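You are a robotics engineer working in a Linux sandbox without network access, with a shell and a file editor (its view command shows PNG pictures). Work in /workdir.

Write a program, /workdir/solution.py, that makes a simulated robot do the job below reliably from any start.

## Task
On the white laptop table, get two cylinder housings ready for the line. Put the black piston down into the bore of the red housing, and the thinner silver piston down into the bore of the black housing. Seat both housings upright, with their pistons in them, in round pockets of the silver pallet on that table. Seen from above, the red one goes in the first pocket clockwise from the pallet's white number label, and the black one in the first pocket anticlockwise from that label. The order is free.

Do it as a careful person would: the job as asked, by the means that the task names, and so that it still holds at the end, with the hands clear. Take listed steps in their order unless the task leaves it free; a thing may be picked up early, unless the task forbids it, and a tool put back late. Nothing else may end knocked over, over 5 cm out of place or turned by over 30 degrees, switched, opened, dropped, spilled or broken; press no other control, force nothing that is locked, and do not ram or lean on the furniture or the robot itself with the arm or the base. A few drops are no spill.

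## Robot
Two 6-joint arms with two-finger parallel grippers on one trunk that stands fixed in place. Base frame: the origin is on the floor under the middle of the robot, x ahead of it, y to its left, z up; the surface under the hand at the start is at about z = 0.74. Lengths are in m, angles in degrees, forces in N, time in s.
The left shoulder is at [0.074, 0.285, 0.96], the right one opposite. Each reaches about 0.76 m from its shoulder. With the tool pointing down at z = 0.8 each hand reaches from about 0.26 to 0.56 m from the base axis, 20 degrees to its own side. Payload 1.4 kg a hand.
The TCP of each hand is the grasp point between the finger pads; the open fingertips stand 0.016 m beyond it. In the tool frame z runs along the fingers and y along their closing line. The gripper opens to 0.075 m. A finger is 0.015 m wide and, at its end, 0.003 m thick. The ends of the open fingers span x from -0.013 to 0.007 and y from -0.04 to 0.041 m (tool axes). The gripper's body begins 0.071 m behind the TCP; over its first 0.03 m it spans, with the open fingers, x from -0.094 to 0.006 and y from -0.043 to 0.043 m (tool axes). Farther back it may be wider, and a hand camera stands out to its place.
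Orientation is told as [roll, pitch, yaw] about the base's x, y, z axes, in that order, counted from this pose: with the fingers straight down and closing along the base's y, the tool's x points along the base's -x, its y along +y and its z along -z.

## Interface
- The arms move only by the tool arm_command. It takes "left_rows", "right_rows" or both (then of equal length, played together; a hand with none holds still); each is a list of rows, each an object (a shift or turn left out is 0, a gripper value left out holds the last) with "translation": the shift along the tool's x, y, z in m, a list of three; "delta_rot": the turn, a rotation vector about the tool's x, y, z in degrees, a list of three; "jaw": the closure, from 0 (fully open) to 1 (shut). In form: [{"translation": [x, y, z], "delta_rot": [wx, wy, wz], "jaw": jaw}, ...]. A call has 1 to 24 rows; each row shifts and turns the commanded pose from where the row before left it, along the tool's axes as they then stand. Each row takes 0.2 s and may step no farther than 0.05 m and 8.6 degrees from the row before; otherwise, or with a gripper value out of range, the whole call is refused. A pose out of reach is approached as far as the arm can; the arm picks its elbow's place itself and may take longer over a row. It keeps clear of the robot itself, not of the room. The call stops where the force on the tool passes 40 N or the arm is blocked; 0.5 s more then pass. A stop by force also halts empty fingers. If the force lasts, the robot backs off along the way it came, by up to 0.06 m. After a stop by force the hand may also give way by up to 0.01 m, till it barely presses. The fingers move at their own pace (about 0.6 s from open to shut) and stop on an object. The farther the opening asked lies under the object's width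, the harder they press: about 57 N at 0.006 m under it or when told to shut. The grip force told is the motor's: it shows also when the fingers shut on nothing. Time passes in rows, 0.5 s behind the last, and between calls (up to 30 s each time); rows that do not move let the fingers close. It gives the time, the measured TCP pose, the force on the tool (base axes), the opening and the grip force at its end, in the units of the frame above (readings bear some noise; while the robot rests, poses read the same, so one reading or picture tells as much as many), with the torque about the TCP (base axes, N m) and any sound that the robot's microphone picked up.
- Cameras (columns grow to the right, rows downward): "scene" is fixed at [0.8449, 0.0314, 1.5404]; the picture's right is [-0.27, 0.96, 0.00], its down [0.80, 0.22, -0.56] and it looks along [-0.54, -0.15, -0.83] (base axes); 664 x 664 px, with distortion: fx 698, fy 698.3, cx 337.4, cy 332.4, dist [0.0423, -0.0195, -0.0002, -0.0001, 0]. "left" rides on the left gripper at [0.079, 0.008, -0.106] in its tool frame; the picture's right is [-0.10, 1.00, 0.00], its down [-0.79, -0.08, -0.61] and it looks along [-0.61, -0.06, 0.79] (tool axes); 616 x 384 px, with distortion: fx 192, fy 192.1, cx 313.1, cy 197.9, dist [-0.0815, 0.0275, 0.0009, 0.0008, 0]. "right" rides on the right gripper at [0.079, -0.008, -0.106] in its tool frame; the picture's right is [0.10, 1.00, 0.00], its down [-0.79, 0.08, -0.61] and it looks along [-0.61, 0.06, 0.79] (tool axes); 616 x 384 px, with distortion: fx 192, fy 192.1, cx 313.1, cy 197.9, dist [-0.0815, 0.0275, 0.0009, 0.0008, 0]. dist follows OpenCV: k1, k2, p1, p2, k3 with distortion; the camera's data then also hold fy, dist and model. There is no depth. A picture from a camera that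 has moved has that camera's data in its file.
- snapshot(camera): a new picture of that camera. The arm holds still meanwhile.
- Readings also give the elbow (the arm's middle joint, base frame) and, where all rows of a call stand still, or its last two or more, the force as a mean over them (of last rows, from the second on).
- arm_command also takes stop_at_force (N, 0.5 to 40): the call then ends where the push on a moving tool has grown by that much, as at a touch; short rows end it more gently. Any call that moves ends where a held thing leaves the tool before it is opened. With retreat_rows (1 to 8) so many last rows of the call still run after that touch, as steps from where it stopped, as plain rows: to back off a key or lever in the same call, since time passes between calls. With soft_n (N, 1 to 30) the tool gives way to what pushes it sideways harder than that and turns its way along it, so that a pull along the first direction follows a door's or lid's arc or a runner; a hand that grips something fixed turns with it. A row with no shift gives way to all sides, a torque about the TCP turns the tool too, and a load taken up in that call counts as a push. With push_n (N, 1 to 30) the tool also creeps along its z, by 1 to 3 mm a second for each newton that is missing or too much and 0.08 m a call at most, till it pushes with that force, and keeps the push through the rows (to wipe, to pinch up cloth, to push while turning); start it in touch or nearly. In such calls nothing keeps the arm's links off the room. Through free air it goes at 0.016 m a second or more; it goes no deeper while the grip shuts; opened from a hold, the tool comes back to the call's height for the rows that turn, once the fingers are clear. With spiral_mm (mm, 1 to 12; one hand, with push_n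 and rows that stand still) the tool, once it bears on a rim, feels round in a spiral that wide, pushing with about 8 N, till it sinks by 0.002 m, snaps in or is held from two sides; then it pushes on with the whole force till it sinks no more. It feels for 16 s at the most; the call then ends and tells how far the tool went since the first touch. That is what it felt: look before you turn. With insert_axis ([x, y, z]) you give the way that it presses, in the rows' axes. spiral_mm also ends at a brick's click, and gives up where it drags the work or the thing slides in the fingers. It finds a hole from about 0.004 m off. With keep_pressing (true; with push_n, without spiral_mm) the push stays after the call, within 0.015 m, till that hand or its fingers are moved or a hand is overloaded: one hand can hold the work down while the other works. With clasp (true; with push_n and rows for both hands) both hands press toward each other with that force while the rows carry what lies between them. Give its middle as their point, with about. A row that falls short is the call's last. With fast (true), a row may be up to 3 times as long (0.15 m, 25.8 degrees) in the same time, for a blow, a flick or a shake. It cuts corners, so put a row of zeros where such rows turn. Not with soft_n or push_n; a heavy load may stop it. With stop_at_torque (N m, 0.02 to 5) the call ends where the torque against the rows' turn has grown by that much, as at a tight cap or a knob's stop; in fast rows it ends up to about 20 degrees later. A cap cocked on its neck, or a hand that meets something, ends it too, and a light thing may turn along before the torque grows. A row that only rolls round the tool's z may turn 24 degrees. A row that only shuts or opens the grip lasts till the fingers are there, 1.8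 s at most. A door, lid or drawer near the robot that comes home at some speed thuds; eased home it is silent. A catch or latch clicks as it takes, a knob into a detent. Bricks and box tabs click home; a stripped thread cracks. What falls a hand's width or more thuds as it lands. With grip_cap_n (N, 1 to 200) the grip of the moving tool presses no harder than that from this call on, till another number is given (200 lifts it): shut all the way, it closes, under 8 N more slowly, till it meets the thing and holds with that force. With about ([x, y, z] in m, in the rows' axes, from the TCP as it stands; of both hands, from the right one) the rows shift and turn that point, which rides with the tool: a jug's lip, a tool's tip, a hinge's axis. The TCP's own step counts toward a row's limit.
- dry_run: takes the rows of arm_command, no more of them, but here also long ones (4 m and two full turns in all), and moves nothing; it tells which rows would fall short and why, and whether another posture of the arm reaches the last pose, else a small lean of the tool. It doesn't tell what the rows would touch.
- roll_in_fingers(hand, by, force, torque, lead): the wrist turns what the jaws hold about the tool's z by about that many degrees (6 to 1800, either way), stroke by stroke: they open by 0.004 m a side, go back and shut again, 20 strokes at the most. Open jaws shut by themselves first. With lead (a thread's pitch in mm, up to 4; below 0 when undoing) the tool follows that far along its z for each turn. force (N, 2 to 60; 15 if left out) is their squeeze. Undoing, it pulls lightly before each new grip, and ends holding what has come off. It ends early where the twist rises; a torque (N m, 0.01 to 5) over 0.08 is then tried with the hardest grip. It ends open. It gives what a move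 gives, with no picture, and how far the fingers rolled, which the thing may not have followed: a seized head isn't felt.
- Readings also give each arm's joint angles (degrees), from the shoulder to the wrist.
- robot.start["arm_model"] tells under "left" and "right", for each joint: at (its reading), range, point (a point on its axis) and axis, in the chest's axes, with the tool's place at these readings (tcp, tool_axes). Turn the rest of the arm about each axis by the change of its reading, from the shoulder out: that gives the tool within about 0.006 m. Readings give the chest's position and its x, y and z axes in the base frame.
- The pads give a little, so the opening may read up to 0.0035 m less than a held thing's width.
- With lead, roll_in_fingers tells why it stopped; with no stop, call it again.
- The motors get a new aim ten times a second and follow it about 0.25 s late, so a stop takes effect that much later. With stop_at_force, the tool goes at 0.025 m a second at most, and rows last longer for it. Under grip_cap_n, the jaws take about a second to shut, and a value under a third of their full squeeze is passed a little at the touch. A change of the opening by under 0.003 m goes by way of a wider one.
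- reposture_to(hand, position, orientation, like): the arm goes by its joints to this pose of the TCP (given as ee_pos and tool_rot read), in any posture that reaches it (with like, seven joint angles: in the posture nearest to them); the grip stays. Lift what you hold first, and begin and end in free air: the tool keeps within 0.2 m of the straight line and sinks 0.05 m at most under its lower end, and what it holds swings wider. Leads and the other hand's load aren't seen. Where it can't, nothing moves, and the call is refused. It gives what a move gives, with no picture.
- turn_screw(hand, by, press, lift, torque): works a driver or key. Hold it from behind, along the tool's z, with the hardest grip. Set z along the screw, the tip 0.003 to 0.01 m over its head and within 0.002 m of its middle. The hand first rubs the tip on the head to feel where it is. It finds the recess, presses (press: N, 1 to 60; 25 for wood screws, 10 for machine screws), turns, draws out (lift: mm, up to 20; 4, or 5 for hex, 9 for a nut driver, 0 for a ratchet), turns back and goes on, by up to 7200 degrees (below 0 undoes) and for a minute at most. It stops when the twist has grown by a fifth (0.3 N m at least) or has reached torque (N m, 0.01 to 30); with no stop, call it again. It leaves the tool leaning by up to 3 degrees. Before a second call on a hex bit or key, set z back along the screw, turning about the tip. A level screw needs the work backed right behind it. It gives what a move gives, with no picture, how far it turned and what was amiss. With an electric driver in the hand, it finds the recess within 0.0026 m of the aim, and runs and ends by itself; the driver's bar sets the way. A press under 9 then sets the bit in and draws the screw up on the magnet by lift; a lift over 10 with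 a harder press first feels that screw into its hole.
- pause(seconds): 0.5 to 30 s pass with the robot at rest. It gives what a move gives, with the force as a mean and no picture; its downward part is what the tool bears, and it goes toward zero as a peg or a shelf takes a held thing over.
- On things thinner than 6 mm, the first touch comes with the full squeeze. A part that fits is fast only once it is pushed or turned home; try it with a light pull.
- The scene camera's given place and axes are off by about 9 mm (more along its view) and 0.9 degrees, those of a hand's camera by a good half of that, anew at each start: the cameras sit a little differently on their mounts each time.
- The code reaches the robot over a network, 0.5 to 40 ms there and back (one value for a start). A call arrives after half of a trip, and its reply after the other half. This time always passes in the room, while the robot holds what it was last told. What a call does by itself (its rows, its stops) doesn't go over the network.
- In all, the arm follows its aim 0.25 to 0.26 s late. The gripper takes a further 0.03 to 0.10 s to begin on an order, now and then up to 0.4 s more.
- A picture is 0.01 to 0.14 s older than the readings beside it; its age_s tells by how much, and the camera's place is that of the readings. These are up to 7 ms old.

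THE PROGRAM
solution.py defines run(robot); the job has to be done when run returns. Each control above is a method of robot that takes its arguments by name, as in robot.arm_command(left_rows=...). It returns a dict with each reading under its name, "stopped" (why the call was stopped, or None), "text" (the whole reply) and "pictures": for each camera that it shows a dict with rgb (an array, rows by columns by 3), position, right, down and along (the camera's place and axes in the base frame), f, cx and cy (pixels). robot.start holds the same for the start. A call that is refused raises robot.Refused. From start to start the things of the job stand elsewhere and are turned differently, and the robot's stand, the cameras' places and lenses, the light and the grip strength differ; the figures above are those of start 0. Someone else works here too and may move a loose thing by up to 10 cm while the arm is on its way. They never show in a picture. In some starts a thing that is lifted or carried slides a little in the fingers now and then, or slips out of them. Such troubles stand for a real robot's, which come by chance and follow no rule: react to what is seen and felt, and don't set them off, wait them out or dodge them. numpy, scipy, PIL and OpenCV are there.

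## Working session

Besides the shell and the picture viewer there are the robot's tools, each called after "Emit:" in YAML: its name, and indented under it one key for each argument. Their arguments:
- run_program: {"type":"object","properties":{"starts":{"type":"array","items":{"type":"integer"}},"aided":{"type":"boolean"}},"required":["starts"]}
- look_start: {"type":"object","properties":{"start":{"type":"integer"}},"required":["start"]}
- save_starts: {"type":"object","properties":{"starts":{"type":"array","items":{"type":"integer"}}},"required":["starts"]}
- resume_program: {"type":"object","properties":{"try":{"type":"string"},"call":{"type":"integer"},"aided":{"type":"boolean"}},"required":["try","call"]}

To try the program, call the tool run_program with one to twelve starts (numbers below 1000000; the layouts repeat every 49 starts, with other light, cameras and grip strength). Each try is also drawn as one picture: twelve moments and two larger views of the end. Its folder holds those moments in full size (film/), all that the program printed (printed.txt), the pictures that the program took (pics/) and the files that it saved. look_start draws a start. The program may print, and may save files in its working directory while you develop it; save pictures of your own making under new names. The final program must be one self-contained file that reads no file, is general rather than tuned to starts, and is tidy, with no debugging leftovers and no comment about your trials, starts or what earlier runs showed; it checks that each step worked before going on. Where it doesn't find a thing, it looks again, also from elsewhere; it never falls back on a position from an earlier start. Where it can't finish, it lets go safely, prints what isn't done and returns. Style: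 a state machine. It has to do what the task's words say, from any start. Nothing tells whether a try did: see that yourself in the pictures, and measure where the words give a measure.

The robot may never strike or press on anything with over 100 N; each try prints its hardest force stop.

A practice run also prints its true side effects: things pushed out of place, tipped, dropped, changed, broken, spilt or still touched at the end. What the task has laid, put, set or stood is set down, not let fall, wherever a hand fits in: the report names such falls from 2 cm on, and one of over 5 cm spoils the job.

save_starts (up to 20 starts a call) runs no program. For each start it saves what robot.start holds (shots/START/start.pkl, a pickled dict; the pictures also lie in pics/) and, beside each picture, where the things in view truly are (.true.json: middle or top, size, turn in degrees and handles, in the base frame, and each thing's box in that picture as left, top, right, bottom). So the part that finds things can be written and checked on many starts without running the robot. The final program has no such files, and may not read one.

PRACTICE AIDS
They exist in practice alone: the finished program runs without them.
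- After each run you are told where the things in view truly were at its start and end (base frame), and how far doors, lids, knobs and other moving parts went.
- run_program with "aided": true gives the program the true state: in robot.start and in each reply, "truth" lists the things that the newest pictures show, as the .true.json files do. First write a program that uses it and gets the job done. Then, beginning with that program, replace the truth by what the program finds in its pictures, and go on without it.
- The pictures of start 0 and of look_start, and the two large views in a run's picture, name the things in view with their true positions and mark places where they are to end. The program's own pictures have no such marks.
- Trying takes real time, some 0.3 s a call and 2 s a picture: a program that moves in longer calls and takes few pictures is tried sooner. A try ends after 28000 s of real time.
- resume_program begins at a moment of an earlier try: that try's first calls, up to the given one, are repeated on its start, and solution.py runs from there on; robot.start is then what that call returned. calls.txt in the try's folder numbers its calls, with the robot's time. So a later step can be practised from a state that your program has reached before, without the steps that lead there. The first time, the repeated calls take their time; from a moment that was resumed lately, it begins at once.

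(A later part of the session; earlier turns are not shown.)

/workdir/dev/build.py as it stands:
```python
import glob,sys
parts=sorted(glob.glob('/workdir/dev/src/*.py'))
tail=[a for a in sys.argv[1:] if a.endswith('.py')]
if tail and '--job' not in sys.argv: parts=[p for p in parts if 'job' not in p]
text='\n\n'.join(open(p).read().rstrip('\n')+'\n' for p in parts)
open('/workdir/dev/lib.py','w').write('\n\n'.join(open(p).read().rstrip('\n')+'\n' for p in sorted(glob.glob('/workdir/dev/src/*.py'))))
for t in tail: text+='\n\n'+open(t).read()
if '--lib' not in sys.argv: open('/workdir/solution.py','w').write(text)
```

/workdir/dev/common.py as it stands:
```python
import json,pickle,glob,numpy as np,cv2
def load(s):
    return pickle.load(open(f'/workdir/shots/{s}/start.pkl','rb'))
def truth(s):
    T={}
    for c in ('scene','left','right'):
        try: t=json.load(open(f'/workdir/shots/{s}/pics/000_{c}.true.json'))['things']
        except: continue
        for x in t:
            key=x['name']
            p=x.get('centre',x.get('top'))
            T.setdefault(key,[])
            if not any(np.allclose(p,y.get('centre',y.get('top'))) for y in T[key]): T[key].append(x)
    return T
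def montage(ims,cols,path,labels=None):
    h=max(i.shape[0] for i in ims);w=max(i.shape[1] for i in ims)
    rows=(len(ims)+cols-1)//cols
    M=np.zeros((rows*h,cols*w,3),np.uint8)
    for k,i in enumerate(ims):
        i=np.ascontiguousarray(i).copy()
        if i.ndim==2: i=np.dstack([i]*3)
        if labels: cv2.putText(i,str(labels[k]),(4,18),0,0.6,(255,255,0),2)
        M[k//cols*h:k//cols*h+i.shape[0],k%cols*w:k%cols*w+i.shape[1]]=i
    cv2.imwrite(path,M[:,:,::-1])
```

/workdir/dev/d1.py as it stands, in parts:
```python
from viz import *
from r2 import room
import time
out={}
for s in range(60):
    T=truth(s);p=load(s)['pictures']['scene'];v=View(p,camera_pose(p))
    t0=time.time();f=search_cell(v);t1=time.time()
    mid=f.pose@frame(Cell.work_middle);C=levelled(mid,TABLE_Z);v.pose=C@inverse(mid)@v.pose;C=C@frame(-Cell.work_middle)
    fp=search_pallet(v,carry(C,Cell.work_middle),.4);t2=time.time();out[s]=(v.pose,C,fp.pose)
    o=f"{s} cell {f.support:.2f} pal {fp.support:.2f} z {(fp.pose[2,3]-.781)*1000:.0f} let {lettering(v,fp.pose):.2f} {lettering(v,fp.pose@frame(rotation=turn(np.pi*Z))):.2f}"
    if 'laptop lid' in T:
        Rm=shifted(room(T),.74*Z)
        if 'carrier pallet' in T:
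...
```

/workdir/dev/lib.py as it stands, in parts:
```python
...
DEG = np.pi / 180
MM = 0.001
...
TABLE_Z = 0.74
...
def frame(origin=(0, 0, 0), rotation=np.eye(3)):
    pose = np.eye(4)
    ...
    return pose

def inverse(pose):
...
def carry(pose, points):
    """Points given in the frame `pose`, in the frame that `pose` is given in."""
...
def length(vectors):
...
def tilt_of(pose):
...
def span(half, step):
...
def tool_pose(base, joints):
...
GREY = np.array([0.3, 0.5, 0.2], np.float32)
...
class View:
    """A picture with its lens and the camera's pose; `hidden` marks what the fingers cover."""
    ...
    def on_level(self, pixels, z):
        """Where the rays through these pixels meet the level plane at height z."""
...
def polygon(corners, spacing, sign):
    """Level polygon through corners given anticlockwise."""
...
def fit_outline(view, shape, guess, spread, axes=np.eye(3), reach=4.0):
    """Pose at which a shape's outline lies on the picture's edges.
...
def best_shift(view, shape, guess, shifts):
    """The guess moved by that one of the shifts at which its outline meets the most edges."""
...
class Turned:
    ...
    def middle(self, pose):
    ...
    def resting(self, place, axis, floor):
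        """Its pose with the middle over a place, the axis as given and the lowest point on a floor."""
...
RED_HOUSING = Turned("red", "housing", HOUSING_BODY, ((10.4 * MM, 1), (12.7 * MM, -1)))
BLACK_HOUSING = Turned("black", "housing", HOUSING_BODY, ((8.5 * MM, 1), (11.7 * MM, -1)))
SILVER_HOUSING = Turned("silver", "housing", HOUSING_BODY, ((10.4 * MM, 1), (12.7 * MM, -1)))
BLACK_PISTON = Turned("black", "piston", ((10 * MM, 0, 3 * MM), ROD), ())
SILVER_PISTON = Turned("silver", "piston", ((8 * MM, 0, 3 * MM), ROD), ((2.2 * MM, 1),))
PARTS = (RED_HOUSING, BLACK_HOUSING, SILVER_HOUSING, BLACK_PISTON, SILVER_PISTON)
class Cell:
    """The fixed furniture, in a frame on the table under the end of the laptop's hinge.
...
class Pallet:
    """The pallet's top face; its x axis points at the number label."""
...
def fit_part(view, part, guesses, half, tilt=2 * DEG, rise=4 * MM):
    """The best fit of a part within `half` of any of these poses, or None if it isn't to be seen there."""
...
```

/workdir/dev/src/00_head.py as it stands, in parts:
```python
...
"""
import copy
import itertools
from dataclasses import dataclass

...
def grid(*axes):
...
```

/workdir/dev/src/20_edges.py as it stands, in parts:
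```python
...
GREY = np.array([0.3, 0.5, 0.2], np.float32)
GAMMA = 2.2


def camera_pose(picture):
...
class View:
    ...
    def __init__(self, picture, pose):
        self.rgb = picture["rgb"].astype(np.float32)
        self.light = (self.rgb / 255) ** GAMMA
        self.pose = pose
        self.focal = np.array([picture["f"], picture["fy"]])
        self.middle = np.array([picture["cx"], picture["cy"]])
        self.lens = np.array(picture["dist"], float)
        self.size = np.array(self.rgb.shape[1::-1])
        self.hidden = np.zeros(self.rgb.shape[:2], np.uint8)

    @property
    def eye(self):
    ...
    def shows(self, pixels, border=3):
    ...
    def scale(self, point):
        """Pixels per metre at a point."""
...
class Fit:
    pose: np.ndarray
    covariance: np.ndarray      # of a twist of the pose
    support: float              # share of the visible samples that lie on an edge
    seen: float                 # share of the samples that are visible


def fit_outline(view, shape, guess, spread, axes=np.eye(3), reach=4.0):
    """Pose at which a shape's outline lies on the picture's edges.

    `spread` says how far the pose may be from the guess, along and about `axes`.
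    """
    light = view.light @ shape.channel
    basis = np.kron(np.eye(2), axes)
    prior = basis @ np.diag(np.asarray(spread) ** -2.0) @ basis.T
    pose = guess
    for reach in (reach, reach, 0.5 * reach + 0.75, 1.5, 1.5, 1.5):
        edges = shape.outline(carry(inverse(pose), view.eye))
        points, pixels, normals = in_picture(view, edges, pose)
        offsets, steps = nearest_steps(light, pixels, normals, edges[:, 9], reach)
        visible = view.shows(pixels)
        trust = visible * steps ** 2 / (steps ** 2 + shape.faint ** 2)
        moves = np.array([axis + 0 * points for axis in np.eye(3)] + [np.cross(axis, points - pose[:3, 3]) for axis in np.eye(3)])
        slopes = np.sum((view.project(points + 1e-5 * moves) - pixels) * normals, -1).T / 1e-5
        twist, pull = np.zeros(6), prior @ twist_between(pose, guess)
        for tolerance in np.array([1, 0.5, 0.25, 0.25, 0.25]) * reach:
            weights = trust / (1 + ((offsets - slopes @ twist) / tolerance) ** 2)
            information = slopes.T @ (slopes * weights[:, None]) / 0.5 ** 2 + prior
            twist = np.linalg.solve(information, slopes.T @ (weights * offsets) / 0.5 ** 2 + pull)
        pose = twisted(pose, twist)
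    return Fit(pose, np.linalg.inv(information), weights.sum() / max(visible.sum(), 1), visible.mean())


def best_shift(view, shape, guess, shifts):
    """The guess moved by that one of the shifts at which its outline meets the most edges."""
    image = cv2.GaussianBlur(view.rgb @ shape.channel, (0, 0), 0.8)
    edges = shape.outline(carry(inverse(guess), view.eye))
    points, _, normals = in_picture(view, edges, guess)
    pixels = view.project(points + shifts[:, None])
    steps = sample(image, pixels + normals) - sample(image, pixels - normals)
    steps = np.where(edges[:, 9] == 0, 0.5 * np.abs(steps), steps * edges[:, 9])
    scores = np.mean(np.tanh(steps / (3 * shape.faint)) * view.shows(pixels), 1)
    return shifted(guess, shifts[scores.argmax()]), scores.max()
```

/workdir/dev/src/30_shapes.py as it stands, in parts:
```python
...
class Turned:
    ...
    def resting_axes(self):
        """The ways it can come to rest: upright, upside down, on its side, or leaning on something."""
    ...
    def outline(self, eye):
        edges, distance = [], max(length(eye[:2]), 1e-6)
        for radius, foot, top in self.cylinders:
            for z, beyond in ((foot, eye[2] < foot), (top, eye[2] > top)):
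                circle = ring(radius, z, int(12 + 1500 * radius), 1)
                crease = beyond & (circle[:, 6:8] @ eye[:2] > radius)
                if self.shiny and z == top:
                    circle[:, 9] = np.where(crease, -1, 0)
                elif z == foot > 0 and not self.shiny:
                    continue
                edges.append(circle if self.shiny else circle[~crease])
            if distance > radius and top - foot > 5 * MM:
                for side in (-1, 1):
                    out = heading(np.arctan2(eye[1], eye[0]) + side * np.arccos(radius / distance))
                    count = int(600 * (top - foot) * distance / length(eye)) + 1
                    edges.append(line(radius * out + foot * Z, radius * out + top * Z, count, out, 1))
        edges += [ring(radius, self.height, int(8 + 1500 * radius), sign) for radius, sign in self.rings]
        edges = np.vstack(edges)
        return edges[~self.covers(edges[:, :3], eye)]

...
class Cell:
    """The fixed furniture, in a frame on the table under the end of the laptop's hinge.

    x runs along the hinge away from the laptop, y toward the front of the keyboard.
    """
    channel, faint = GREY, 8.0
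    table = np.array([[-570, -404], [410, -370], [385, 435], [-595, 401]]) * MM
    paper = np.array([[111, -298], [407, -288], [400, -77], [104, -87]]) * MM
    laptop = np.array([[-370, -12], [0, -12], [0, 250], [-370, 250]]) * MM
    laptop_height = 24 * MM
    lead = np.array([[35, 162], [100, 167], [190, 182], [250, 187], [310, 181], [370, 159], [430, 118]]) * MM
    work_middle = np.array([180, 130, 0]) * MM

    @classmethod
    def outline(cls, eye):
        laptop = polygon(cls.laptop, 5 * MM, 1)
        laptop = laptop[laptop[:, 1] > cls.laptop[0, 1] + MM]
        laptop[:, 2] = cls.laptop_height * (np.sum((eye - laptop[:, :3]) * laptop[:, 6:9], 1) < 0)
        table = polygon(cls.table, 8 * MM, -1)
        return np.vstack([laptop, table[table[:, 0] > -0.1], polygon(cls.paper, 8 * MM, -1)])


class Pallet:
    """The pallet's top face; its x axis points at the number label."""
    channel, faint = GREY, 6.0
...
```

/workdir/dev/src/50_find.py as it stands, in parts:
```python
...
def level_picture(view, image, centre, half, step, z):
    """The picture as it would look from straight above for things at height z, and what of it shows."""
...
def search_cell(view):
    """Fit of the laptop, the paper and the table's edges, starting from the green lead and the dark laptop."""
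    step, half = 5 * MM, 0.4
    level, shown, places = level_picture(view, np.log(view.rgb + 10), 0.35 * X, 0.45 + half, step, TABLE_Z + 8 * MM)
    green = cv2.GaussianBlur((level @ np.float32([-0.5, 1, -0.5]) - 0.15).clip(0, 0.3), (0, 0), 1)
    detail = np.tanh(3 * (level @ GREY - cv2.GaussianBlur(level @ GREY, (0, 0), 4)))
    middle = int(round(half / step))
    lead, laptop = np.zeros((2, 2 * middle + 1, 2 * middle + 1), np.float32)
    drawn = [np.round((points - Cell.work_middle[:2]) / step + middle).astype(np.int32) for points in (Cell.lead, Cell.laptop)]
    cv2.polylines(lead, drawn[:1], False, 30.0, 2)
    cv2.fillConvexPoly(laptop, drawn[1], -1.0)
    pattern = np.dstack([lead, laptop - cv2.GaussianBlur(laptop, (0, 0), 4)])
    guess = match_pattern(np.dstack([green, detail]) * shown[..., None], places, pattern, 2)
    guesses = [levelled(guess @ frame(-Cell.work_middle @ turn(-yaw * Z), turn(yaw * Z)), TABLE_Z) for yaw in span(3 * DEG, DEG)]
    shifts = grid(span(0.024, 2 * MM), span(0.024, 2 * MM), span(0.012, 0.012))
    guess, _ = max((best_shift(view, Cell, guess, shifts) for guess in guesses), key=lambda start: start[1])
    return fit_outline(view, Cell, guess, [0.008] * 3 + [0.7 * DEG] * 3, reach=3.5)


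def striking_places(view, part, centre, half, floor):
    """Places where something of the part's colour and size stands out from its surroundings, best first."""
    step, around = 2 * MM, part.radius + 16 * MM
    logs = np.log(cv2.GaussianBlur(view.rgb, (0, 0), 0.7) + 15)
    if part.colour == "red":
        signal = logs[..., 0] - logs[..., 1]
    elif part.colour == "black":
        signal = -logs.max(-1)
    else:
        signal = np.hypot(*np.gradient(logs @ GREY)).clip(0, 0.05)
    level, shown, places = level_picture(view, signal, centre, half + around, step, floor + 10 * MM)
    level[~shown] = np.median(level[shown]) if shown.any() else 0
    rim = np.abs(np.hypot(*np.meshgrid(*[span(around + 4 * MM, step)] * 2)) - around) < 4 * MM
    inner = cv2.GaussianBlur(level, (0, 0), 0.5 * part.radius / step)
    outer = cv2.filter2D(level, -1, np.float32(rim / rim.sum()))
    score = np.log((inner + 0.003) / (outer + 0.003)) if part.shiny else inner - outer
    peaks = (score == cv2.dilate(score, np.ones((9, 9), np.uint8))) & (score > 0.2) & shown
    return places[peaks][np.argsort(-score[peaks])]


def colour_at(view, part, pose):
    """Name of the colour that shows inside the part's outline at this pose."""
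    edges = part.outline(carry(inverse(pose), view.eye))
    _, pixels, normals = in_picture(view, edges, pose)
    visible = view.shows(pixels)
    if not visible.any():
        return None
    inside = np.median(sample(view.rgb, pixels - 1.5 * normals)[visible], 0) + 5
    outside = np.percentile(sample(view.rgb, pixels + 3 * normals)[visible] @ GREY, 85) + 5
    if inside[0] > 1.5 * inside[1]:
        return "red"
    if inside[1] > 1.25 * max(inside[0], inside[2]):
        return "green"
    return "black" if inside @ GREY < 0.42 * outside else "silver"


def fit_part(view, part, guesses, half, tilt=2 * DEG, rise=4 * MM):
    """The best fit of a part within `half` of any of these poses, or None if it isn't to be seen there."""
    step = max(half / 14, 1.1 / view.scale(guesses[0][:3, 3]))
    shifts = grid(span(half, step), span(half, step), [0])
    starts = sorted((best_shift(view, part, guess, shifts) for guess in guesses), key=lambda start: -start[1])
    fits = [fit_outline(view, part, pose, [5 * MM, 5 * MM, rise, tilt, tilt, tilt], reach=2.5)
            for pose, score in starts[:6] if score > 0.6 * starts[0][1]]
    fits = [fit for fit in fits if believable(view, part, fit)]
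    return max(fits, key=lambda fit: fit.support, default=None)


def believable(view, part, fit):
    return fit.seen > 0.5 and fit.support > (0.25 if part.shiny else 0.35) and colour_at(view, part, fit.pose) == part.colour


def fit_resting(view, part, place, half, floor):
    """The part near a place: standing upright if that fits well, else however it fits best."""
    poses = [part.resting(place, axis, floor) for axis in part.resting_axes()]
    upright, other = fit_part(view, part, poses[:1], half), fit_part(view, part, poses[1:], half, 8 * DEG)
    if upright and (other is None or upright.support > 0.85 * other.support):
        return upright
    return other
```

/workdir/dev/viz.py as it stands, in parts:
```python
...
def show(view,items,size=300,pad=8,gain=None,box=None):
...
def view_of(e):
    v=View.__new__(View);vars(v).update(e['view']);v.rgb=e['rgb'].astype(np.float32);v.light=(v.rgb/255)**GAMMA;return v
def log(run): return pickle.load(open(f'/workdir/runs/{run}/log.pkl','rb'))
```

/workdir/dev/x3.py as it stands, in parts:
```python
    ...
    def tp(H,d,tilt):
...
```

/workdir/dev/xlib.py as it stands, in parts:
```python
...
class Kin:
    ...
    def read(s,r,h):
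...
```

```bash
cd /workdir/dev; python - <<'E'
s=open('src/30_shapes.py').read()
s=s.replace('''        table = polygon(cls.table, 8 * MM, -1)
        return np.vstack([laptop, table[table[:, 0] > -0.1], polygon(cls.paper, 8 * MM, -1)])
''','''        table = polygon(cls.table, 8 * MM, -1)
        table = table[table[:, 0] > -0.1]
        underside = table[np.sum((eye - table[:, :3]) * table[:, 6:9], 1) > 0.1]
        underside[:, 2], underside[:, 9] = -cls.table_thickness, 0
        return np.vstack([laptop, table, underside, polygon(cls.paper, 5 * MM, -1)])
''').replace("    laptop_height = 24 * MM\n","    laptop_height, table_thickness = 24 * MM, 28 * MM\n")
s=s.replace('''    channel, faint = GREY, 8.0
    table =''','''    channel, faint = GREY, 5.0
    table =''')
open('src/30_shapes.py','w').write(s)
s=open('src/50_find.py').read()
s=s.replace('''    guess, _ = max((best_shift(view, Cell, guess, shifts) for guess in guesses), key=lambda start: start[1])
    return fit_outline(view, Cell, guess, [0.008] * 3 + [0.7 * DEG] * 3, reach=3.5)
''','''    fits = [fit_outline(view, Cell, best_shift(view, Cell, guess, shifts)[0], [0.008] * 3 + [0.7 * DEG] * 3, reach=reach)
            for guess in guesses for reach in (3, 7)]
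    return max(fits, key=lambda fit: fit.support)
''').replace('''    fits = [fit_outline(view, Cell, best_shift(view, Cell, guess, shifts)[0], [0.008] * 3 + [0.7 * DEG] * 3, reach=reach)
            for guess in guesses for reach in (3, 7)]''','''    starts = [best_shift(view, Cell, guess, shifts)[0] for guess in guesses]
    fits = [fit_outline(view, Cell, start, [0.008] * 3 + [0.7 * DEG] * 3, reach=reach) for start in starts for reach in (3, 7)]''')
open('src/50_find.py','w').write(s)
E
python build.py --lib; sed -i 's/ let {lettering(v,fp.pose):.2f} {lettering(v,fp.pose@frame(rotation=turn(np.pi\*Z))):.2f}//; s/s%2==0/s%3<2/' d1.py; python d1.py
```

```text
0 cell 0.51 pal 0.75 z 2 rel 0 0.2 | 1 cell 0.58 pal 0.75 z -3 rel 2 0.1 | 2 cell 0.65 pal 0.68 z 2 rel 3 -0.2
3 cell 0.67 pal 0.69 z -2 rel 3 -0.3 | 4 cell 0.55 pal 0.81 z -8 rel 10 -0.5 | 5 cell 0.49 pal 0.60 z 3 rel 2 0.1
6 cell 0.48 pal 0.77 z -2 | 7 cell 0.54 pal 0.78 z -7 rel 4 -0.6 | 8 cell 0.39 pal 0.74 z 0 rel 2 0.3
9 cell 0.49 pal 0.72 z 2 rel 1 -0.8 | 10 cell 0.60 pal 0.79 z -4 rel 2 0.5 | 11 cell 0.57 pal 0.75 z -5 rel 8 0.2
12 cell 0.50 pal 0.71 z 0 rel 1 -0.3 | 13 cell 0.64 pal 0.66 z 0 rel 1 -0.0 | 14 cell 0.55 pal 0.80 z -3 rel 1 -0.3
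15 cell 0.67 pal 0.77 z -3 rel 1 -0.4 | 16 cell 0.48 pal 0.77 z -7 rel 6 0.4 | 17 cell 0.48 pal 0.74 z 0 rel 1 -0.3
18 cell 0.73 pal 0.66 z -1 rel 1 -0.2 | 19 cell 0.50 pal 0.74 z 1 rel 7 -0.5 | 20 cell 0.50 pal 0.78 z -3 rel 0 0.2
21 cell 0.52 pal 0.75 z 3 rel 2 -0.3 | 22 cell 0.49 pal 0.76 z 1 | 23 cell 0.47 pal 0.74 z -2 rel 1 -0.1
24 cell 0.59 pal 0.78 z -9 rel 11 -0.0 | 25 cell 0.55 pal 0.66 z 3 rel 4 -0.3 | 26 cell 0.58 pal 0.72 z -7 rel 9 -0.4
27 cell 0.66 pal 0.78 z -1 rel 1 0.3 | 28 cell 0.52 pal 0.73 z 3 rel 11 -0.3 | 29 cell 0.46 pal 0.77 z -7 rel 4 -0.3
30 cell 0.52 pal 0.78 z 2 rel 1 -0.7 | 31 cell 0.51 pal 0.81 z -8 rel 4 0.1 | 32 cell 0.50 pal 0.80 z -10 rel 8 0.6
33 cell 0.60 pal 0.69 z -8 | 34 cell 0.61 pal 0.77 z 3 rel 2 0.0 | 35 cell 0.56 pal 0.74 z 4 rel 2 -0.3
36 cell 0.59 pal 0.76 z 2 rel 7 -0.2 | 37 cell 0.51 pal 0.79 z -7 rel 9 -0.0 | 38 cell 0.61 pal 0.76 z 3
39 cell 0.57 pal 0.75 z -3 rel 0 -0.3 | 40 cell 0.44 pal 0.68 z -2 rel 1 -0.7 | 41 cell 0.59 pal 0.74 z -2 rel 1 0.0
42 cell 0.63 pal 0.72 z -6 rel 7 0.2 | 43 cell 0.47 pal 0.79 z -2 rel 1 -0.7 | 44 cell 0.50 pal 0.69 z -5 rel 4 -0.7
45 cell 0.70 pal 0.71 z -5 rel 8 0.0 | 46 cell 0.64 pal 0.74 z -6 rel 7 -0.5 | 47 cell 0.53 pal 0.73 z -7 rel 8 -0.2
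48 cell 0.47 pal 0.72 z -5 rel 6 -1.0 | 49 cell 0.51 pal 0.75 z -6 rel 5 -0.0 | 50 cell 0.50 pal 0.77 z 2 rel 1 -0.1
51 cell 0.57 pal 0.78 z -7 rel 5 -0.5 | 52 cell 0.57 pal 0.77 z 3 rel 8 -0.4 | 53 cell 0.50 pal 0.82 z -1 rel 3 -0.4
54 cell 0.57 pal 0.77 z 4 rel 9 0.2 | 55 cell 0.56 pal 0.70 z -4 rel 1 -0.1 | 56 cell 0.48 pal 0.73 z -1 rel 1 0.6
57 cell 0.60 pal 0.68 z 3 rel 4 0.2 | 58 cell 0.52 pal 0.76 z -1 rel 1 -0.7 | 59 cell 0.52 pal 0.74 z -4 rel 3 0.3
4.86392879486084
```

```bash
cd /workdir/dev; cat >> src/50_find.py <<'E'


def search_part(view, part, centre, half, floor, possible):
    """The best fit of a part on a floor within `half` of a place, among places that `possible` allows."""
    places = [place for place in striking_places(view, part, centre, half, floor) if possible(place)]
    fits = [fit_resting(view, part, place, 12 * MM, floor) for place in places[:5]]
    return max(filter(None, fits), key=lambda fit: fit.support, default=None)
E
python build.py --lib; cat > d4.py <<'E'
from viz import *
from r2 import room
import time,sys
C=pickle.load(open('cells.pkl','rb'))
def true_parts(T):
    o={}
    c=lambda t:np.array(t.get('centre',t.get('top')))
    for p,n in ((BLACK_HOUSING,'small-bore housing'),(BLACK_PISTON,'large piston'),(SILVER_PISTON,'small piston')):
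        if n in T: o[p]=T[n][0]
    for t in T.get('large-bore housing',[]):
        o[RED_HOUSING if 'housing red' in T and length((c(t)-c(T['housing red'][0]))[:2])<.005 else SILVER_HOUSING]=t
    return o
def inside(poly,p,m): return cv2.pointPolygonTest(np.float32(poly),(float(p[0]),float(p[1])),True)>m
if __name__=='__main__':
  for s in range(int(sys.argv[1]),60,2):
    cam,cell,pal=C[s];T=truth(s);v=View(load(s)['pictures']['scene'],cam);tp=true_parts(T)
    def possible(p):
        q=carry(inverse(cell),p);r=carry(inverse(pal),p)
        return inside(Cell.table,q,0) and not inside(Cell.laptop,q,-.005) and (np.abs(r[:2])>Pallet.half_size).any()
    o=f'{s:2d}';t0=time.time()
    for part in PARTS:
        places=[p for p in striking_places(v,part,carry(cell,Cell.work_middle),.4,TABLE_Z) if possible(p)][:8]
        if part not in tp: o+=' | ?';continue
        t=np.array(tp[part]['centre']);rank=[k for k,p in enumerate(places) if length((p-t)[:2])<.035]
        good=[];bad=[0]
        for k,p in enumerate(places[:5]):
            f=fit_resting(v,part,p,.012,TABLE_Z)
            if f and length((part.middle(f.pose)-t)[:2])<.035: good.append((f.support,tilt_of(f.pose)/DEG))
            elif f: bad.append(f.support)
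        g=max(good,default=(0,0));flag='!' if g[0]<=max(bad) or abs(g[1]-tp[part]['tilt'])>10 else ' '
        o+=f" |{flag}{rank[0] if rank else '-'} {g[0]*100:2.0f} {max(bad)*100:2.0f}"+(f" t{g[1]:.0f}/{tp[part]['tilt']}" if g[1]>8 or tp[part]['tilt']>8 else '')
    print(o,f'{time.time()-t0:.0f}s',flush=True)
E
export OMP_NUM_THREADS=1; python d4.py 0 > o0.txt & python d4.py 1 > o1.txt; wait; cat o0.txt o1.txt | sort -n
```

```text
 0 | 0 81  0 | 0 84  0 |!-  0 39 | 1 74  0 | 1 47 31 7s
 1 |!0 87  0 t175/0 |!0 50  0 t160/29 | 4 51 45 | 0 71  0 | 1 48  0 8s
 2 | 0 69  0 | 0 79  0 | 3 59 28 | 1 68  0 | 1 44 28 8s
 3 | 0 79  0 |!0 87 41 t177/0 | 3 57 25 | 1 69  0 |!-  0 29 8s
 4 |!0 84  0 t174/0 | 0 76  0 |!-  0 38 | 1 71 38 | 0 51 29 9s
 5 | 0 81  0 |!0 81  0 t159/19 |!-  0 31 | 0 76 38 |!-  0 38 8s
 6 | 0 76  0 | 0 82  0 |!6  0 39 | 1 64 47 | 1 49 32 8s
 7 | 0 83  0 | 0 82 39 |!-  0 26 | 1 73 36 | 1 49  0 7s
 8 | 0 79  0 | 0 74  0 |!-  0 34 | 2 73 44 | 3 43 32 7s
 9 |!0 87  0 t177/0 | 0 51  0 |!-  0  0 | 0 69 35 | 1 48 27 9s
10 | 0 80  0 | 0 75 36 | 1 63 37 | 1 64 50 | 1 48 25 7s
11 |!0 79  0 t178/0 | 0 70  0 |!-  0 27 | 1 67 40 | 1 56 27 9s
12 | 0 81  0 | 0 79  0 t91/90 |!-  0 41 | 0 76  0 | 0 47 27 7s
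13 |!0 84  0 t180/0 | 0 78  0 | 1 41  0 | 1 71  0 | 1 47 27 9s
14 | 0 77  0 | 0 85  0 |!5  0 44 | 1 61 39 |!-  0 30 7s
15 | 0 78  0 | 0 82 36 t89/90 | 4 59 31 | 0 75 37 |!1 55 62 7s
16 |!0 88  0 t178/0 | 0 75 36 |!-  0 38 | 2 74 41 | - 58 33 7s
17 | 0 72  0 | 0 83 36 |!-  0 45 | 1 72 44 |!3 39 40 t173/0 7s
18 |!0 81  0 t179/0 | 0 71  0 | 1 45 26 | 1 66  0 | 4 45  0 8s
19 |!0 81  0 t179/0 | 0 76  0 |!-  0 41 | 1 76  0 | 1 43 33 9s
20 | 0 73  0 | 0 82 45 |!5  0 44 | 1 55 47 |!-  0 41 7s
21 | 0 77  0 | 0 85  0 |!7  0 36 | 1 71 38 | 1 57 40 7s
22 | 0 81  0 | 0 75  0 |!1 41  0 t172/0 | 1 71 46 | 1 56 33 7s
23 | 0 75  0 | 0 85  0 |!5  0 56 | 1 65 37 | 3 53 41 10s
24 | 0 73  0 |!0 85  0 t178/0 |!2 31 37 | 2 66 41 |!-  0 27 7s
25 |!0 86  0 t177/0 | 0 76  0 | 2 53 31 | 1 74 37 | 1 55 25 9s
26 |!0 83  0 t178/0 | 0 70  0 |!-  0 26 | 1 66  0 | 0 51 39 11s
27 |!0 79  0 t179/0 | 0 79 45 | 2 46  0 | 1 69 38 | 0 48 27 9s
28 |!0 82  0 t177/0 | 0 69  0 |!-  0  0 | 1 70  0 | 2 46 36 10s
29 | 0 76  0 |!0 90 35 t178/0 |!2 27 26 t75/0 | 1 70 42 |!-  0 42 7s
30 | 0 79  0 | 0 79 38 |!-  0 33 | 1 74 44 |!-  0 31 7s
31 | 0 78  0 |!0 90 39 t158/21 |!- 58 31 t174/0 | 1 75 38 |!-  0 30 7s
32 | 0 71  0 | 0 78 41 |!-  0 25 | 1 73 52 |!5  0 28 7s
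33 | 0 71  0 | 0 75  0 | 2 48  0 | 1 65  0 | 1 53 27 8s
34 | 0 71  0 | 0 83  0 | 3 55 43 | 1 78 39 | 1 46 35 7s
35 |!0 87  0 t180/0 | 0 80  0 |!5  0 32 | 1 72 36 | 1 47 34 8s
36 |!0 88  0 t180/0 | 0 78  0 |!-  0 32 | 1 77 52 | 2 46 40 9s
37 | 0 71  0 | 0 74  0 |!-  0  0 | 1 67 45 | 3 48 29 7s
38 |!0 85  0 t177/0 | 0 77  0 | ? | 1 73 47 |!2 56 28 t167/0 6s
39 | 0 74  0 | 0 76  0 |!6  0 33 | 1 62 44 | 1 50 27 10s
40 |!0 77  0 t177/0 |!0 84  0 t177/0 |!-  0 35 | 1 62  0 | 0 50 32 11s
41 |!0 90  0 t176/0 | 0 81  0 | 2 53  0 | 1 72 36 | 1 51  0 13s
42 | 0 75  0 | 0 80  0 |!-  0 38 | 1 76  0 | 4 47 30 12s
43 | 0 83  0 | 0 83  0 |!-  0 35 | 1 66 46 |!2 46 47 13s
44 | 0 73  0 |!0 87  0 t158/20 |!-  0 40 | 1 71 40 |!-  0 42 13s
45 |!0 83  0 t176/0 | 0 70  0 |!7  0 35 | 1 65  0 | 1 56 31 18s
46 |!0 88  0 t175/0 | 0 79  0 |!-  0 31 | 1 70 41 | 1 45  0 14s
47 | 0 76  0 | 0 76  0 |!-  0 26 | 1 66 44 |!1 62 31 t101/0 12s
48 |!0 77  0 t172/0 | 0 73  0 |!-  0 28 | 1 54  0 | 0 55 30 14s
49 | 0 74  0 | 0 83  0 |!-  0  0 | 1 73 48 | 1 51 29 11s
50 |!0 85  0 t177/0 |!0 51  0 t107/29 |!-  0 51 | 1 73 39 | 1 44 26 10s
51 |!0 89  0 t177/0 | 0 85  0 |!5  0 40 | 1 70 40 | 0 48 29 12s
52 | 0 70  0 | 0 80  0 |!-  0 49 | 1 72 42 |!-  0 42 10s
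53 |!0 84  0 t175/0 | 0 82  0 |!-  0 29 | 1 71 41 | 0 54 32 13s
54 |!0 82  0 t178/0 |!0 76  0 t160/19 |!-  0  0 | 0 73  0 |!-  0 38 13s
55 | 0 80  0 | 0 85  0 | 4 59 35 | 1 65  0 | 3 48 27 12s
56 | 0 80  0 | 0 81  0 |!2  0 32 | 1 75 47 |!-  0 30 12s
57 |!0 83  0 t178/0 | 0 78 39 | 4 50 48 | 1 71 38 | 0 42 25 12s
58 | 0 78  0 | 0 68  0 |!2 31 45 t171/0 | 0 68 45 | 1 50  0 11s
59 | 0 80  0 | 0 79 40 |!1 30 34 t179/0 | 1 79 36 |!5  0 35 12s
```

```bash
cd /workdir/dev; python - <<'E'
s=open('src/50_find.py').read()
a=s.index("def striking_places");b=s.index("def colour_at")
s=s[:a]+'''def striking_places(view, part, centre, half, floor):
    """Places where something of the part's colour and size stands out from its surroundings, best first."""
    step, around = 2 * MM, part.radius + 16 * MM
    image = cv2.GaussianBlur(view.rgb, (0, 0), 0.6)
    level, shown, places = level_picture(view, image, centre, half + around, step, floor + 10 * MM)
    background = cv2.medianBlur(level.astype(np.uint8), 2 * int(around / step) + 5)
    change = np.log((level + 15) / (background + np.float32(15))) * shown[..., None]
    red, green, dark = change[..., 0] - change[..., 1], change[..., 1] - change[..., 2], -change.max(-1)
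    if part.shiny:
        other = np.uint8((red > 0.2) | (green > 0.15) | (dark > 1.0) | ~shown)
        other = cv2.dilate(cv2.morphologyEx(other, cv2.MORPH_OPEN, np.ones((2, 2), np.uint8)), np.ones((5, 5), np.uint8))
        signal = 5 * np.abs(change @ GREY).clip(0, 0.2) * (1 - other)
    else:
        signal = (red if part.colour == "red" else dark).clip(0, 1)
    rim = np.abs(np.hypot(*np.meshgrid(*[span(around + 4 * MM, step)] * 2)) - around) < 4 * MM
    score = cv2.GaussianBlur(signal, (0, 0), 0.55 * part.radius / step) - cv2.filter2D(signal, -1, np.float32(rim / rim.sum()))
    peaks = (score == cv2.dilate(score, np.ones((9, 9), np.uint8))) & (score > 0.05) & shown
    return places[peaks][np.argsort(-score[peaks])]


'''+s[b:]
s=s.replace("    return max(fits, key=lambda fit: fit.support, default=None)\n\n\ndef believable","    return max(fits, key=lambda fit: fit.evidence, default=None)\n\n\ndef believable")
s=s.replace("upright.support > 0.85 * other.support","upright.evidence > 0.8 * other.evidence")
s=s.replace("max(filter(None, fits), key=lambda fit: fit.support, default=None)","max(filter(None, fits), key=lambda fit: fit.evidence, default=None)")
open('src/50_find.py','w').write(s)
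s=open('src/20_edges.py').read()
s=s.replace('''    seen: float                 # share of the samples that are visible
''','''    seen: float                 # share of the samples that are visible
    evidence: float             # samples on an edge, beyond what chance would give
''')
s=s.replace("    return Fit(pose, np.linalg.inv(information), weights.sum() / max(visible.sum(), 1), visible.mean())",
"    found, count = weights.sum(), visible.sum()\n    return Fit(pose, np.linalg.inv(information), found / max(count, 1), visible.mean(), found - 0.2 * count)")
open('src/20_edges.py','w').write(s)
s=open('d4.py').read()
s=s.replace("good.append((f.support,","good.append((f.evidence/100,").replace("bad.append(f.support)","bad.append(f.evidence/100)").replace("    print(o,f'","    if '!' in o: print(o,f'")
open('d4.py','w').write(s)
E
python build.py --lib; export OMP_NUM_THREADS=1; python d4.py 0 > o0.txt & python d4.py 1 > o1.txt; wait; cat o0.txt o1.txt | sort -n
```

```text
 1 | 0 57  0 |!0 20  0 t155/29 |!0 14  5 t90/0 | 0 24  0 | 1 23 13 9s
 3 | 0 65  0 | 0 54  0 | 1 49  9 | 0 25  0 |!-  0 13 9s
 4 | 0 47  0 | 0 59  0 |!0 10 11 | 0 24  7 | 0 27 15 14s
 5 | 0 69  0 |!0 43  0 t159/19 | 1 54  8 | 0 27 15 |!-  0 17 12s
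 6 | 0 61  0 | 0 66  0 | 0 44 13 | 0 19 16 |!-  0  9 13s
 7 | 0 69  0 | 0 66 21 | 0 52 42 | 0 27 15 |!6  0 18 10s
 8 | 0 65  0 | 0 58  0 |!0 22  6 t18/0 | 0 25 14 | 0 21 14 11s
 9 | 0 49  0 |!0 18  8 t86/0 |!1  7 16 | 0 24  0 | 0 25  9 14s
10 | 0 62  0 | 0 56  0 | 0 54 13 |!0 19 20 | 0 23  9 12s
13 | 0 51  0 | 0 61 18 | 0 25  6 | 0 26  9 |!5  0 13 11s
16 | 0 62  0 | 0 60 24 |!-  0 24 | 3 29  7 | - 37 14 10s
17 | 0 57  0 | 0 66  0 | 0 54  7 | 0 25 11 |!1 11 10 t106/0 13s
18 | 0 50  0 | 0 54  0 | 0 22 13 | 0 23  0 |!-  0 16 15s
19 | 0 50  0 | 0 57  0 |!2 13 12 t17/0 | 0 24  0 | 2 20  5 14s
20 | 0 53  0 | 0 63 18 | 1 48  7 | 0 15 10 |!-  0 11 12s
21 | 0 63  0 | 0 70  0 |!6  0 18 | 0 24  9 | 1 33 13 12s
22 | 0 69  0 | 0 60  0 |!3 22 10 t18/0 | 0 25 11 | 4 32 15 12s
28 | 0 47  0 | 0 53  0 |!0  7 16 | 0 24  0 | 0 24 10 13s
29 | 0 64  0 | 0 62 11 |!6  0  9 | 0 25  9 | 4 31 15 10s
32 | 0 59  0 | 0 63 23 |!-  0 12 | 1 29 13 |!-  0 20 11s
37 | 0 57  0 | 0 59  0 | 2 43 11 | 0 22 10 |!-  0 11 9s
38 | 0 57  0 | 0 61 18 | ? | 0 26 13 |!2 16 18 t167/0 7s
40 | 0 47  0 | 0 54 11 |!7  0  8 | 1 20  0 | 1 27 13 10s
42 | 0 60  0 | 0 63 22 |!5  0 22 | 0 27  9 | 2 25 13 9s
44 | 0 57  0 | 0 45  0 t17/20 | 0 42 11 | 0 26 12 |!6  0  8 10s
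46 | 0 54  0 | 0 64  0 |!1 16 20 | 0 23  6 | 1 21 18 13s
50 | 0 54  0 |!0 20  0 t107/29 |!0 15  6 t90/0 | 0 24 10 | 1 21 15 11s
52 | 0 53  0 | 0 62  0 | 0 47 41 | 0 23 10 |!-  0 13 12s
54 | 0 54  0 |!0 39  0 t160/19 |!0 12 13 | 0 26  5 |!1  8  7 t106/0 13s
55 | 0 64  0 | 0 65  0 | 0 49  8 | 0 19  0 |!-  0 12 8s
56 | 0 69  0 | 0 68 20 |!2  0 14 | 2 29 12 |!-  0 15 8s
```

```bash
cd /workdir/dev; cat > d5.py <<'E'
from d4 import *
ims=[];lab=[]
for part,S in ((SILVER_PISTON,(3,5,6,18,20,32,37,52,55,56,17,54,38,7)),(SILVER_HOUSING,(1,4,9,28,46,21,16)),(BLACK_HOUSING,(1,5,9,50,54,12,15))):
  for s in S:
    cam,cell,pal=C[s];T=truth(s);v=View(load(s)['pictures']['scene'],cam);t=true_parts(T)[part]
    tt=[x for x in __import__('json').load(open(f'/workdir/shots/{s}/pics/000_scene.true.json'))['things'] if x.get('centre')==t['centre']]
    if not tt: print('not in scene',s);continue
    b=tt[0]['box'];c=np.array([b[0]+b[2],b[1]+b[3]])/2;pl=v.on_level(c,.752)[0]
    f=fit_part(v,part,[part.resting(pl,Z,TABLE_Z)],.012)
    ims.append(show(v,[(part,f.pose)] if f and part!=SILVER_PISTON else [(part,frame([5,5,0]))],200,box=(*c,30)));lab.append(f"{s} {f.support:.2f} {f.evidence:.0f}" if f else s)
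montage(ims,7,'/workdir/pics/m.png',lab)
E
python d5.py
```

```text
(no output)
```

View /workdir/pics/m.png

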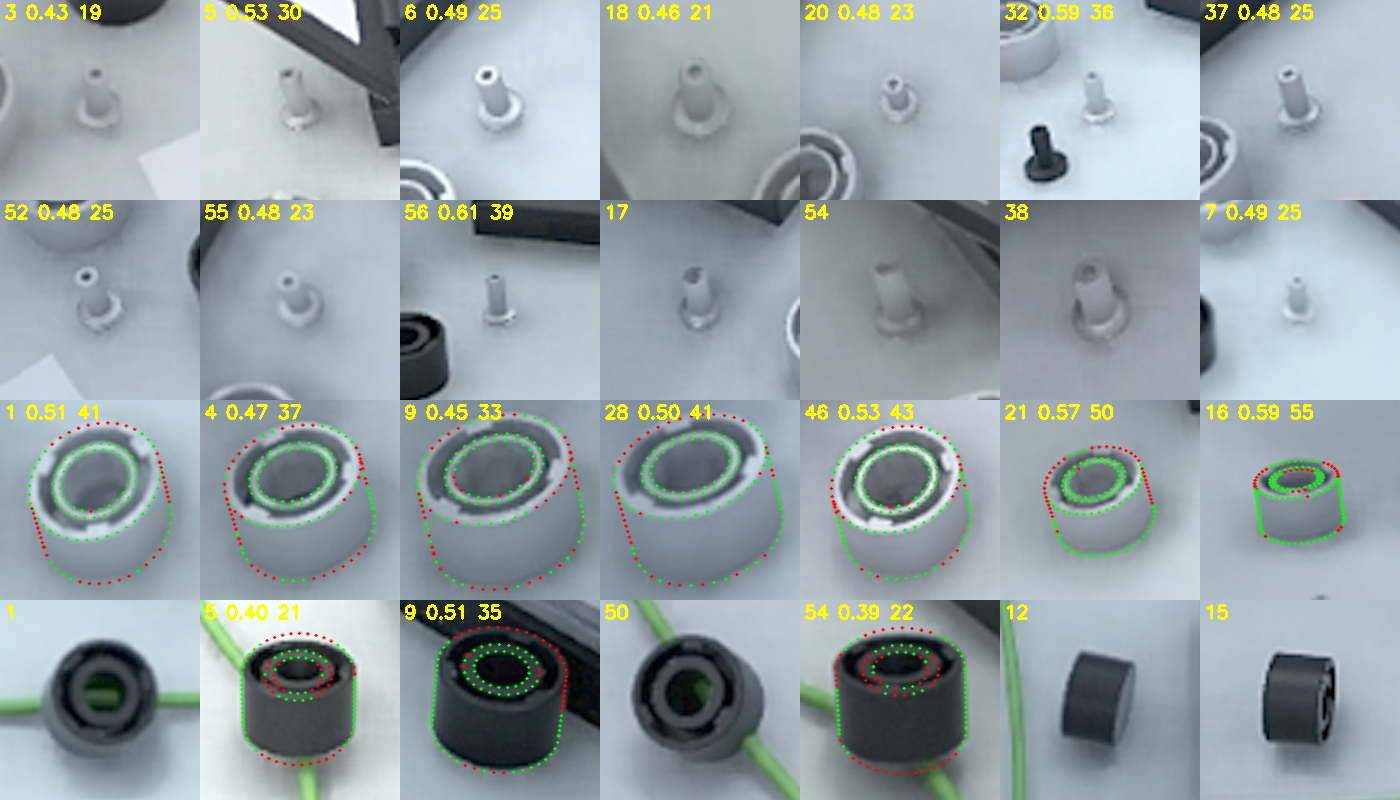

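```bash
cd /workdir/dev; python - <<'E'
s=open('src/50_find.py').read()
s=s.replace('''    rim = np.abs(np.hypot(*np.meshgrid(*[span(around + 4 * MM, step)] * 2)) - around) < 4 * MM
    score = cv2.GaussianBlur(signal, (0, 0), 0.55 * part.radius / step) - cv2.filter2D(signal, -1, np.float32(rim / rim.sum()))
    peaks = (score == cv2.dilate(score, np.ones((9, 9), np.uint8))) & (score > 0.05) & shown
''','''    score = cv2.GaussianBlur(signal, (0, 0), 0.5 * part.radius / step)
    peaks = (score == cv2.dilate(score, np.ones((9, 9), np.uint8))) & (score > 0.1) & shown
''')
a=s.index("def fit_part")
s=s[:a]+'''def fit_part(view, part, guesses, half, tilt=2 * DEG, rise=4 * MM):
    """The best fit of a part within `half` of any of these poses, or None if it isn't to be seen there."""
    starts = []
    for guess in guesses:
        steps = span(half, max(half / 16, 1 / view.scale(guess[:3, 3])))
        starts.append(best_shift(view, part, guess, grid(steps, steps, [0])))
    starts.sort(key=lambda start: -start[1])
    fits = [fit_outline(view, part, pose, [5 * MM, 5 * MM, rise, tilt, tilt, tilt], reach=2.5) for pose, _ in starts[:8]]
    return max((fit for fit in fits if believable(view, part, fit)), key=lambda fit: fit.evidence, default=None)


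def believable(view, part, fit):
    return fit.seen > 0.5 and fit.support > (0.3 if part.shiny else 0.4) and colour_at(view, part, fit.pose) == part.colour


def fit_resting(view, part, places, half, floor):
    """The part near any of these places: upright if that fits well, else lying or leaning near the first few."""
    axes = part.resting_axes()
    upright = fit_part(view, part, [part.resting(place, axes[0], floor) for place in places], half)
    places = [part.middle(upright.pose)] * bool(upright) + list(places[:3])
    other = fit_part(view, part, [part.resting(place, axis, floor) for place in places for axis in axes[1:]], min(half, 12 * MM), 8 * DEG)
    return upright if upright and (other is None or upright.evidence > 0.8 * other.evidence) else other


def search_part(view, part, centre, half, floor, possible):
    """The best fit of a part on a floor within `half` of a place, among places that `possible` allows."""
    places = [place for place in striking_places(view, part, centre, half, floor) if possible(place)]
    return fit_resting(view, part, places[:40], 16 * MM, floor)
'''
open('src/50_find.py','w').write(s)
s=open('src/20_edges.py').read()
s=s.replace('''    image = cv2.GaussianBlur(view.rgb @ shape.channel, (0, 0), 0.8)
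''','''    image = view.smoothed(tuple(shape.channel))
''').replace('''    scores = np.mean(np.tanh(steps / (3 * shape.faint)) * view.shows(pixels), 1)
''','''    scores = np.sum((np.tanh(steps / (3 * shape.faint)) - CHANCE) * view.shows(pixels), 1)
''').replace("found - 0.2 * count","found - CHANCE * count").replace("GAMMA = 2.2\n","GAMMA = 2.2\nCHANCE = 0.2                    # share of an outline that finds some edge wherever it is put\n")
s=s.replace('''        self.hidden = np.zeros(self.rgb.shape[:2], np.uint8)
''','''        self.hidden = np.zeros(self.rgb.shape[:2], np.uint8)
        self.smoothed = functools.cache(lambda channel: cv2.GaussianBlur(self.rgb @ np.float32(channel), (0, 0), 0.8))
''')
open('src/20_edges.py','w').write(s)
s=open('src/00_head.py').read().replace("import copy\n","import copy\nimport functools\n");open('src/00_head.py','w').write(s)
s=open('src/30_shapes.py').read()
s=s.replace("radius * out + top * Z, count, out, 1))","radius * out + top * Z, count, out, int(not self.shiny)))")
open('src/30_shapes.py','w').write(s)
s=open('d4.py').read()
a=s.index("        places=[p for");b=s.index("    if '!' in o")
s=s[:a]+'''        if part not in tp: o+=' | ?';continue
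        def ok(p): return possible(p) and all(length((p-x)[:2])>r+.004 for x,r in known)
        f=search_part(v,part,carry(cell,Cell.work_middle),.4,TABLE_Z,ok);t=np.array(tp[part]['centre'])
        if not f: o+=' |! none';continue
        known.append((part.middle(f.pose),part.radius));d=length((part.middle(f.pose)-t)[:2]);ti=tilt_of(f.pose)/DEG
        flag='!' if d>.04 or abs(ti-tp[part]['tilt'])>10 else ' '
        o+=f" |{flag}{d*1000:3.0f} {f.support:.2f} {f.evidence:2.0f}"+(f" t{ti:.0f}/{tp[part]['tilt']}" if ti>8 or tp[part]['tilt']>8 else '')
'''+s[b:]
s=s.replace("o=f'{s:2d}';","known=[];o=f'{s:2d}';").replace("if '!' in o:","if '!' in o or ' t' in o:")
open('d4.py','w').write(s)
s=open('viz.py').read().replace("**GAMMA;return v","**GAMMA;v.smoothed=functools.cache(lambda c:cv2.GaussianBlur(v.rgb@np.float32(c),(0,0),.8));return v");open('viz.py','w').write(s)
E
python build.py --lib; export OMP_NUM_THREADS=1; python d4.py 0 > o0.txt & python d4.py 1 > o1.txt; wait; cat o0.txt o1.txt | sort -n
```

```text
Traceback (most recent call last):
  File "/workdir/dev/d4.py", line 24, in <module>
    f=search_part(v,part,carry(cell,Cell.work_middle),.4,TABLE_Z,ok);t=np.array(tp[part]['centre'])
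  File "/workdir/dev/lib.py", line 762, in search_part
    return fit_resting(view, part, places[:40], 16 * MM, floor)
  File "/workdir/dev/lib.py", line 754, in fit_resting
    places = [part.middle(upright.pose)] * bool(upright) + list(places[:3])
                          ^^^^^^^^^^^^
AttributeError: 'NoneType' object has no attribute 'pose'
Traceback (most recent call last):
  File "/workdir/dev/d4.py", line 24, in <module>
    f=search_part(v,part,carry(cell,Cell.work_middle),.4,TABLE_Z,ok);t=np.array(tp[part]['centre'])
  File "/workdir/dev/lib.py", line 762, in search_part
    return fit_resting(view, part, places[:40], 16 * MM, floor)
  File "/workdir/dev/lib.py", line 754, in fit_resting
    places = [part.middle(upright.pose)] * bool(upright) + list(places[:3])
                          ^^^^^^^^^^^^
AttributeError: 'NoneType' object has no attribute 'pose'
```

```bash
cd /workdir/dev; sed -i 's/    places = \[part.middle(upright.pose)\] \* bool(upright) + list(places\[:3\])/    places = ([part.middle(upright.pose)] if upright else []) + list(places[:3])/' src/50_find.py; python build.py --lib; export OMP_NUM_THREADS=1; python d4.py 0 > o0.txt & python d4.py 1 > o1.txt; wait; cat o0.txt o1.txt | sort -n
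```

```text
 1 |   2 0.74 57 |   1 0.70 49 t30/29 |   6 0.39 26 t10/0 |   3 0.71 24 |   1 0.49 25 6s
 5 |   3 0.81 69 |   2 0.70 57 t18/19 |   3 0.61 55 |   3 0.76 27 |   3 0.54 31 6s
12 |   6 0.81 68 |!  8 0.79 42 t106/90 |   4 0.55 47 |   5 0.76 26 |   4 0.47 23 6s
15 |   7 0.78 59 |  11 0.60 46 t90/90 |   9 0.59 49 |   7 0.75 26 |   7 0.55 29 8s
31 |  21 0.78 66 |  19 0.83 67 t21/21 |  21 0.63 59 |  21 0.75 28 |  19 0.55 33 9s
43 |  16 0.83 68 |  15 0.83 66 |  17 0.60 53 |  15 0.66 21 |!222 0.35 14 6s
44 |  17 0.73 56 |  19 0.74 60 t20/20 |  19 0.51 42 |  18 0.71 26 |  21 0.53 30 7s
50 |  15 0.70 54 |  15 0.75 54 t29/29 |  17 0.59 51 |  13 0.73 24 |  15 0.44 21 9s
54 |  15 0.69 54 |  17 0.64 51 t17/19 |  18 0.49 39 |  13 0.74 26 |  18 0.44 22 12s
```

```bash
cd /workdir/dev
cat > l1.py <<'E'
from viz import *
for run in ('011_start2','011_start35','011_start13','011_start26'):
    L=[e for e in log(run) if e['k']=='cmd'][1:];R=[]
    for a,b in zip(L,L[1:]):
        if len(b['aims'])<2 and not np.abs(b['read']-a['read']).max()>.002: continue
        A=np.vstack([a['aims'][-1:],b['aims']]);d=np.diff(A,axis=0)
        mono=(np.abs(d.sum(0))>.9*np.abs(d).sum(0));mv=b['read']-a['read'];z=tool_pose(np.array([.06,-.3,.96]),b['read'])[2,3]
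        R.append(np.where(mono&(np.abs(mv)>.3*DEG)&(np.abs(b['f'][2])<12),b['aims'][-1]-b['read'],np.nan)/DEG);R[-1]=np.r_[R[-1],np.sign(mv),len(b['aims'])]
    R=np.array(R);print(run)
    for j in range(6):
        o=f' j{j+1}'
        for sg in (1,-1):
            x=R[R[:,6+j]==sg,j];x=x[~np.isnan(x)]
            if len(x): o+=f'  {sg:+d}: n{len(x):3d} {np.percentile(x,[10,50,90])}'
        print(o)
E
python l1.py
```

```text
011_start2
 j1  +1: n 11 [0.16 0.27 0.44]  -1: n  7 [-0.18 -0.11  0.16]
 j2  +1: n 48 [0.37 0.62 1.24]  -1: n 54 [-0.87 -0.62 -0.03]
 j3  +1: n 40 [-0.41  0.06  0.69]  -1: n 54 [-1.16 -0.68 -0.26]
 j4  +1: n 49 [0.22 0.57 1.2 ]  -1: n 59 [-0.96  0.08  0.55]
 j5  +1: n 15 [0.13 0.37 0.66]  -1: n  6 [-0.28 -0.03  0.33]
 j6  +1: n  9 [0.04 0.13 0.24]  -1: n 12 [-0.47 -0.24 -0.01]
011_start35
 j1  +1: n  8 [0.09 0.24 0.36]  -1: n 10 [-0.26 -0.16  0.04]
 j2  +1: n 46 [0.4  0.58 1.12]  -1: n 54 [-1.23 -0.87  0.05]
 j3  +1: n 39 [-0.41  0.35  0.85]  -1: n 64 [-0.86 -0.42  0.02]
 j4  +1: n 48 [-0.03  0.37  0.66]  -1: n 51 [-1.14  0.01  0.42]
 j5  +1: n  8 [-0.35  0.01  0.3 ]  -1: n  8 [-0.38 -0.15  0.35]
 j6  +1: n  7 [-0.15  0.1   0.27]  -1: n 12 [-0.4  -0.24 -0.12]
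011_start13
 j1  +1: n 18 [-0.34 -0.1   0.11]  -1: n 20 [-0.5  -0.39 -0.19]
 j2  +1: n 41 [0.66 0.85 1.17]  -1: n 56 [-1.18 -0.62 -0.34]
 j3  +1: n 67 [-0.68 -0.31  0.61]  -1: n 60 [-1.4  -0.85 -0.37]
 j4  +1: n 53 [-0.11  0.48  1.02]  -1: n 55 [-0.69 -0.01  0.44]
 j5  +1: n 17 [-0.63  0.12  0.41]  -1: n 21 [-0.49 -0.27  0.37]
 j6  +1: n 17 [-0.42 -0.32  0.37]  -1: n 24 [-0.62 -0.44 -0.17]
011_start26
 j1  +1: n 16 [-0.33  0.3   0.45]  -1: n 21 [-0.29  0.22  0.33]
 j2  +1: n 54 [-0.52 -0.14  0.75]  -1: n 54 [-1.48 -1.21 -0.44]
 j3  +1: n 33 [0.25 1.84 2.25]  -1: n 94 [-0.45  1.21  1.8 ]
 j4  +1: n 91 [-1.7  -1.25 -0.28]  -1: n 47 [-2.15 -1.6  -0.23]
 j5  +1: n 13 [-0.41  0.11  0.44]  -1: n 14 [-0.36 -0.    0.27]
 j6  +1: n 13 [0.04 0.21 0.44]  -1: n 16 [-0.45 -0.06  0.25]
```

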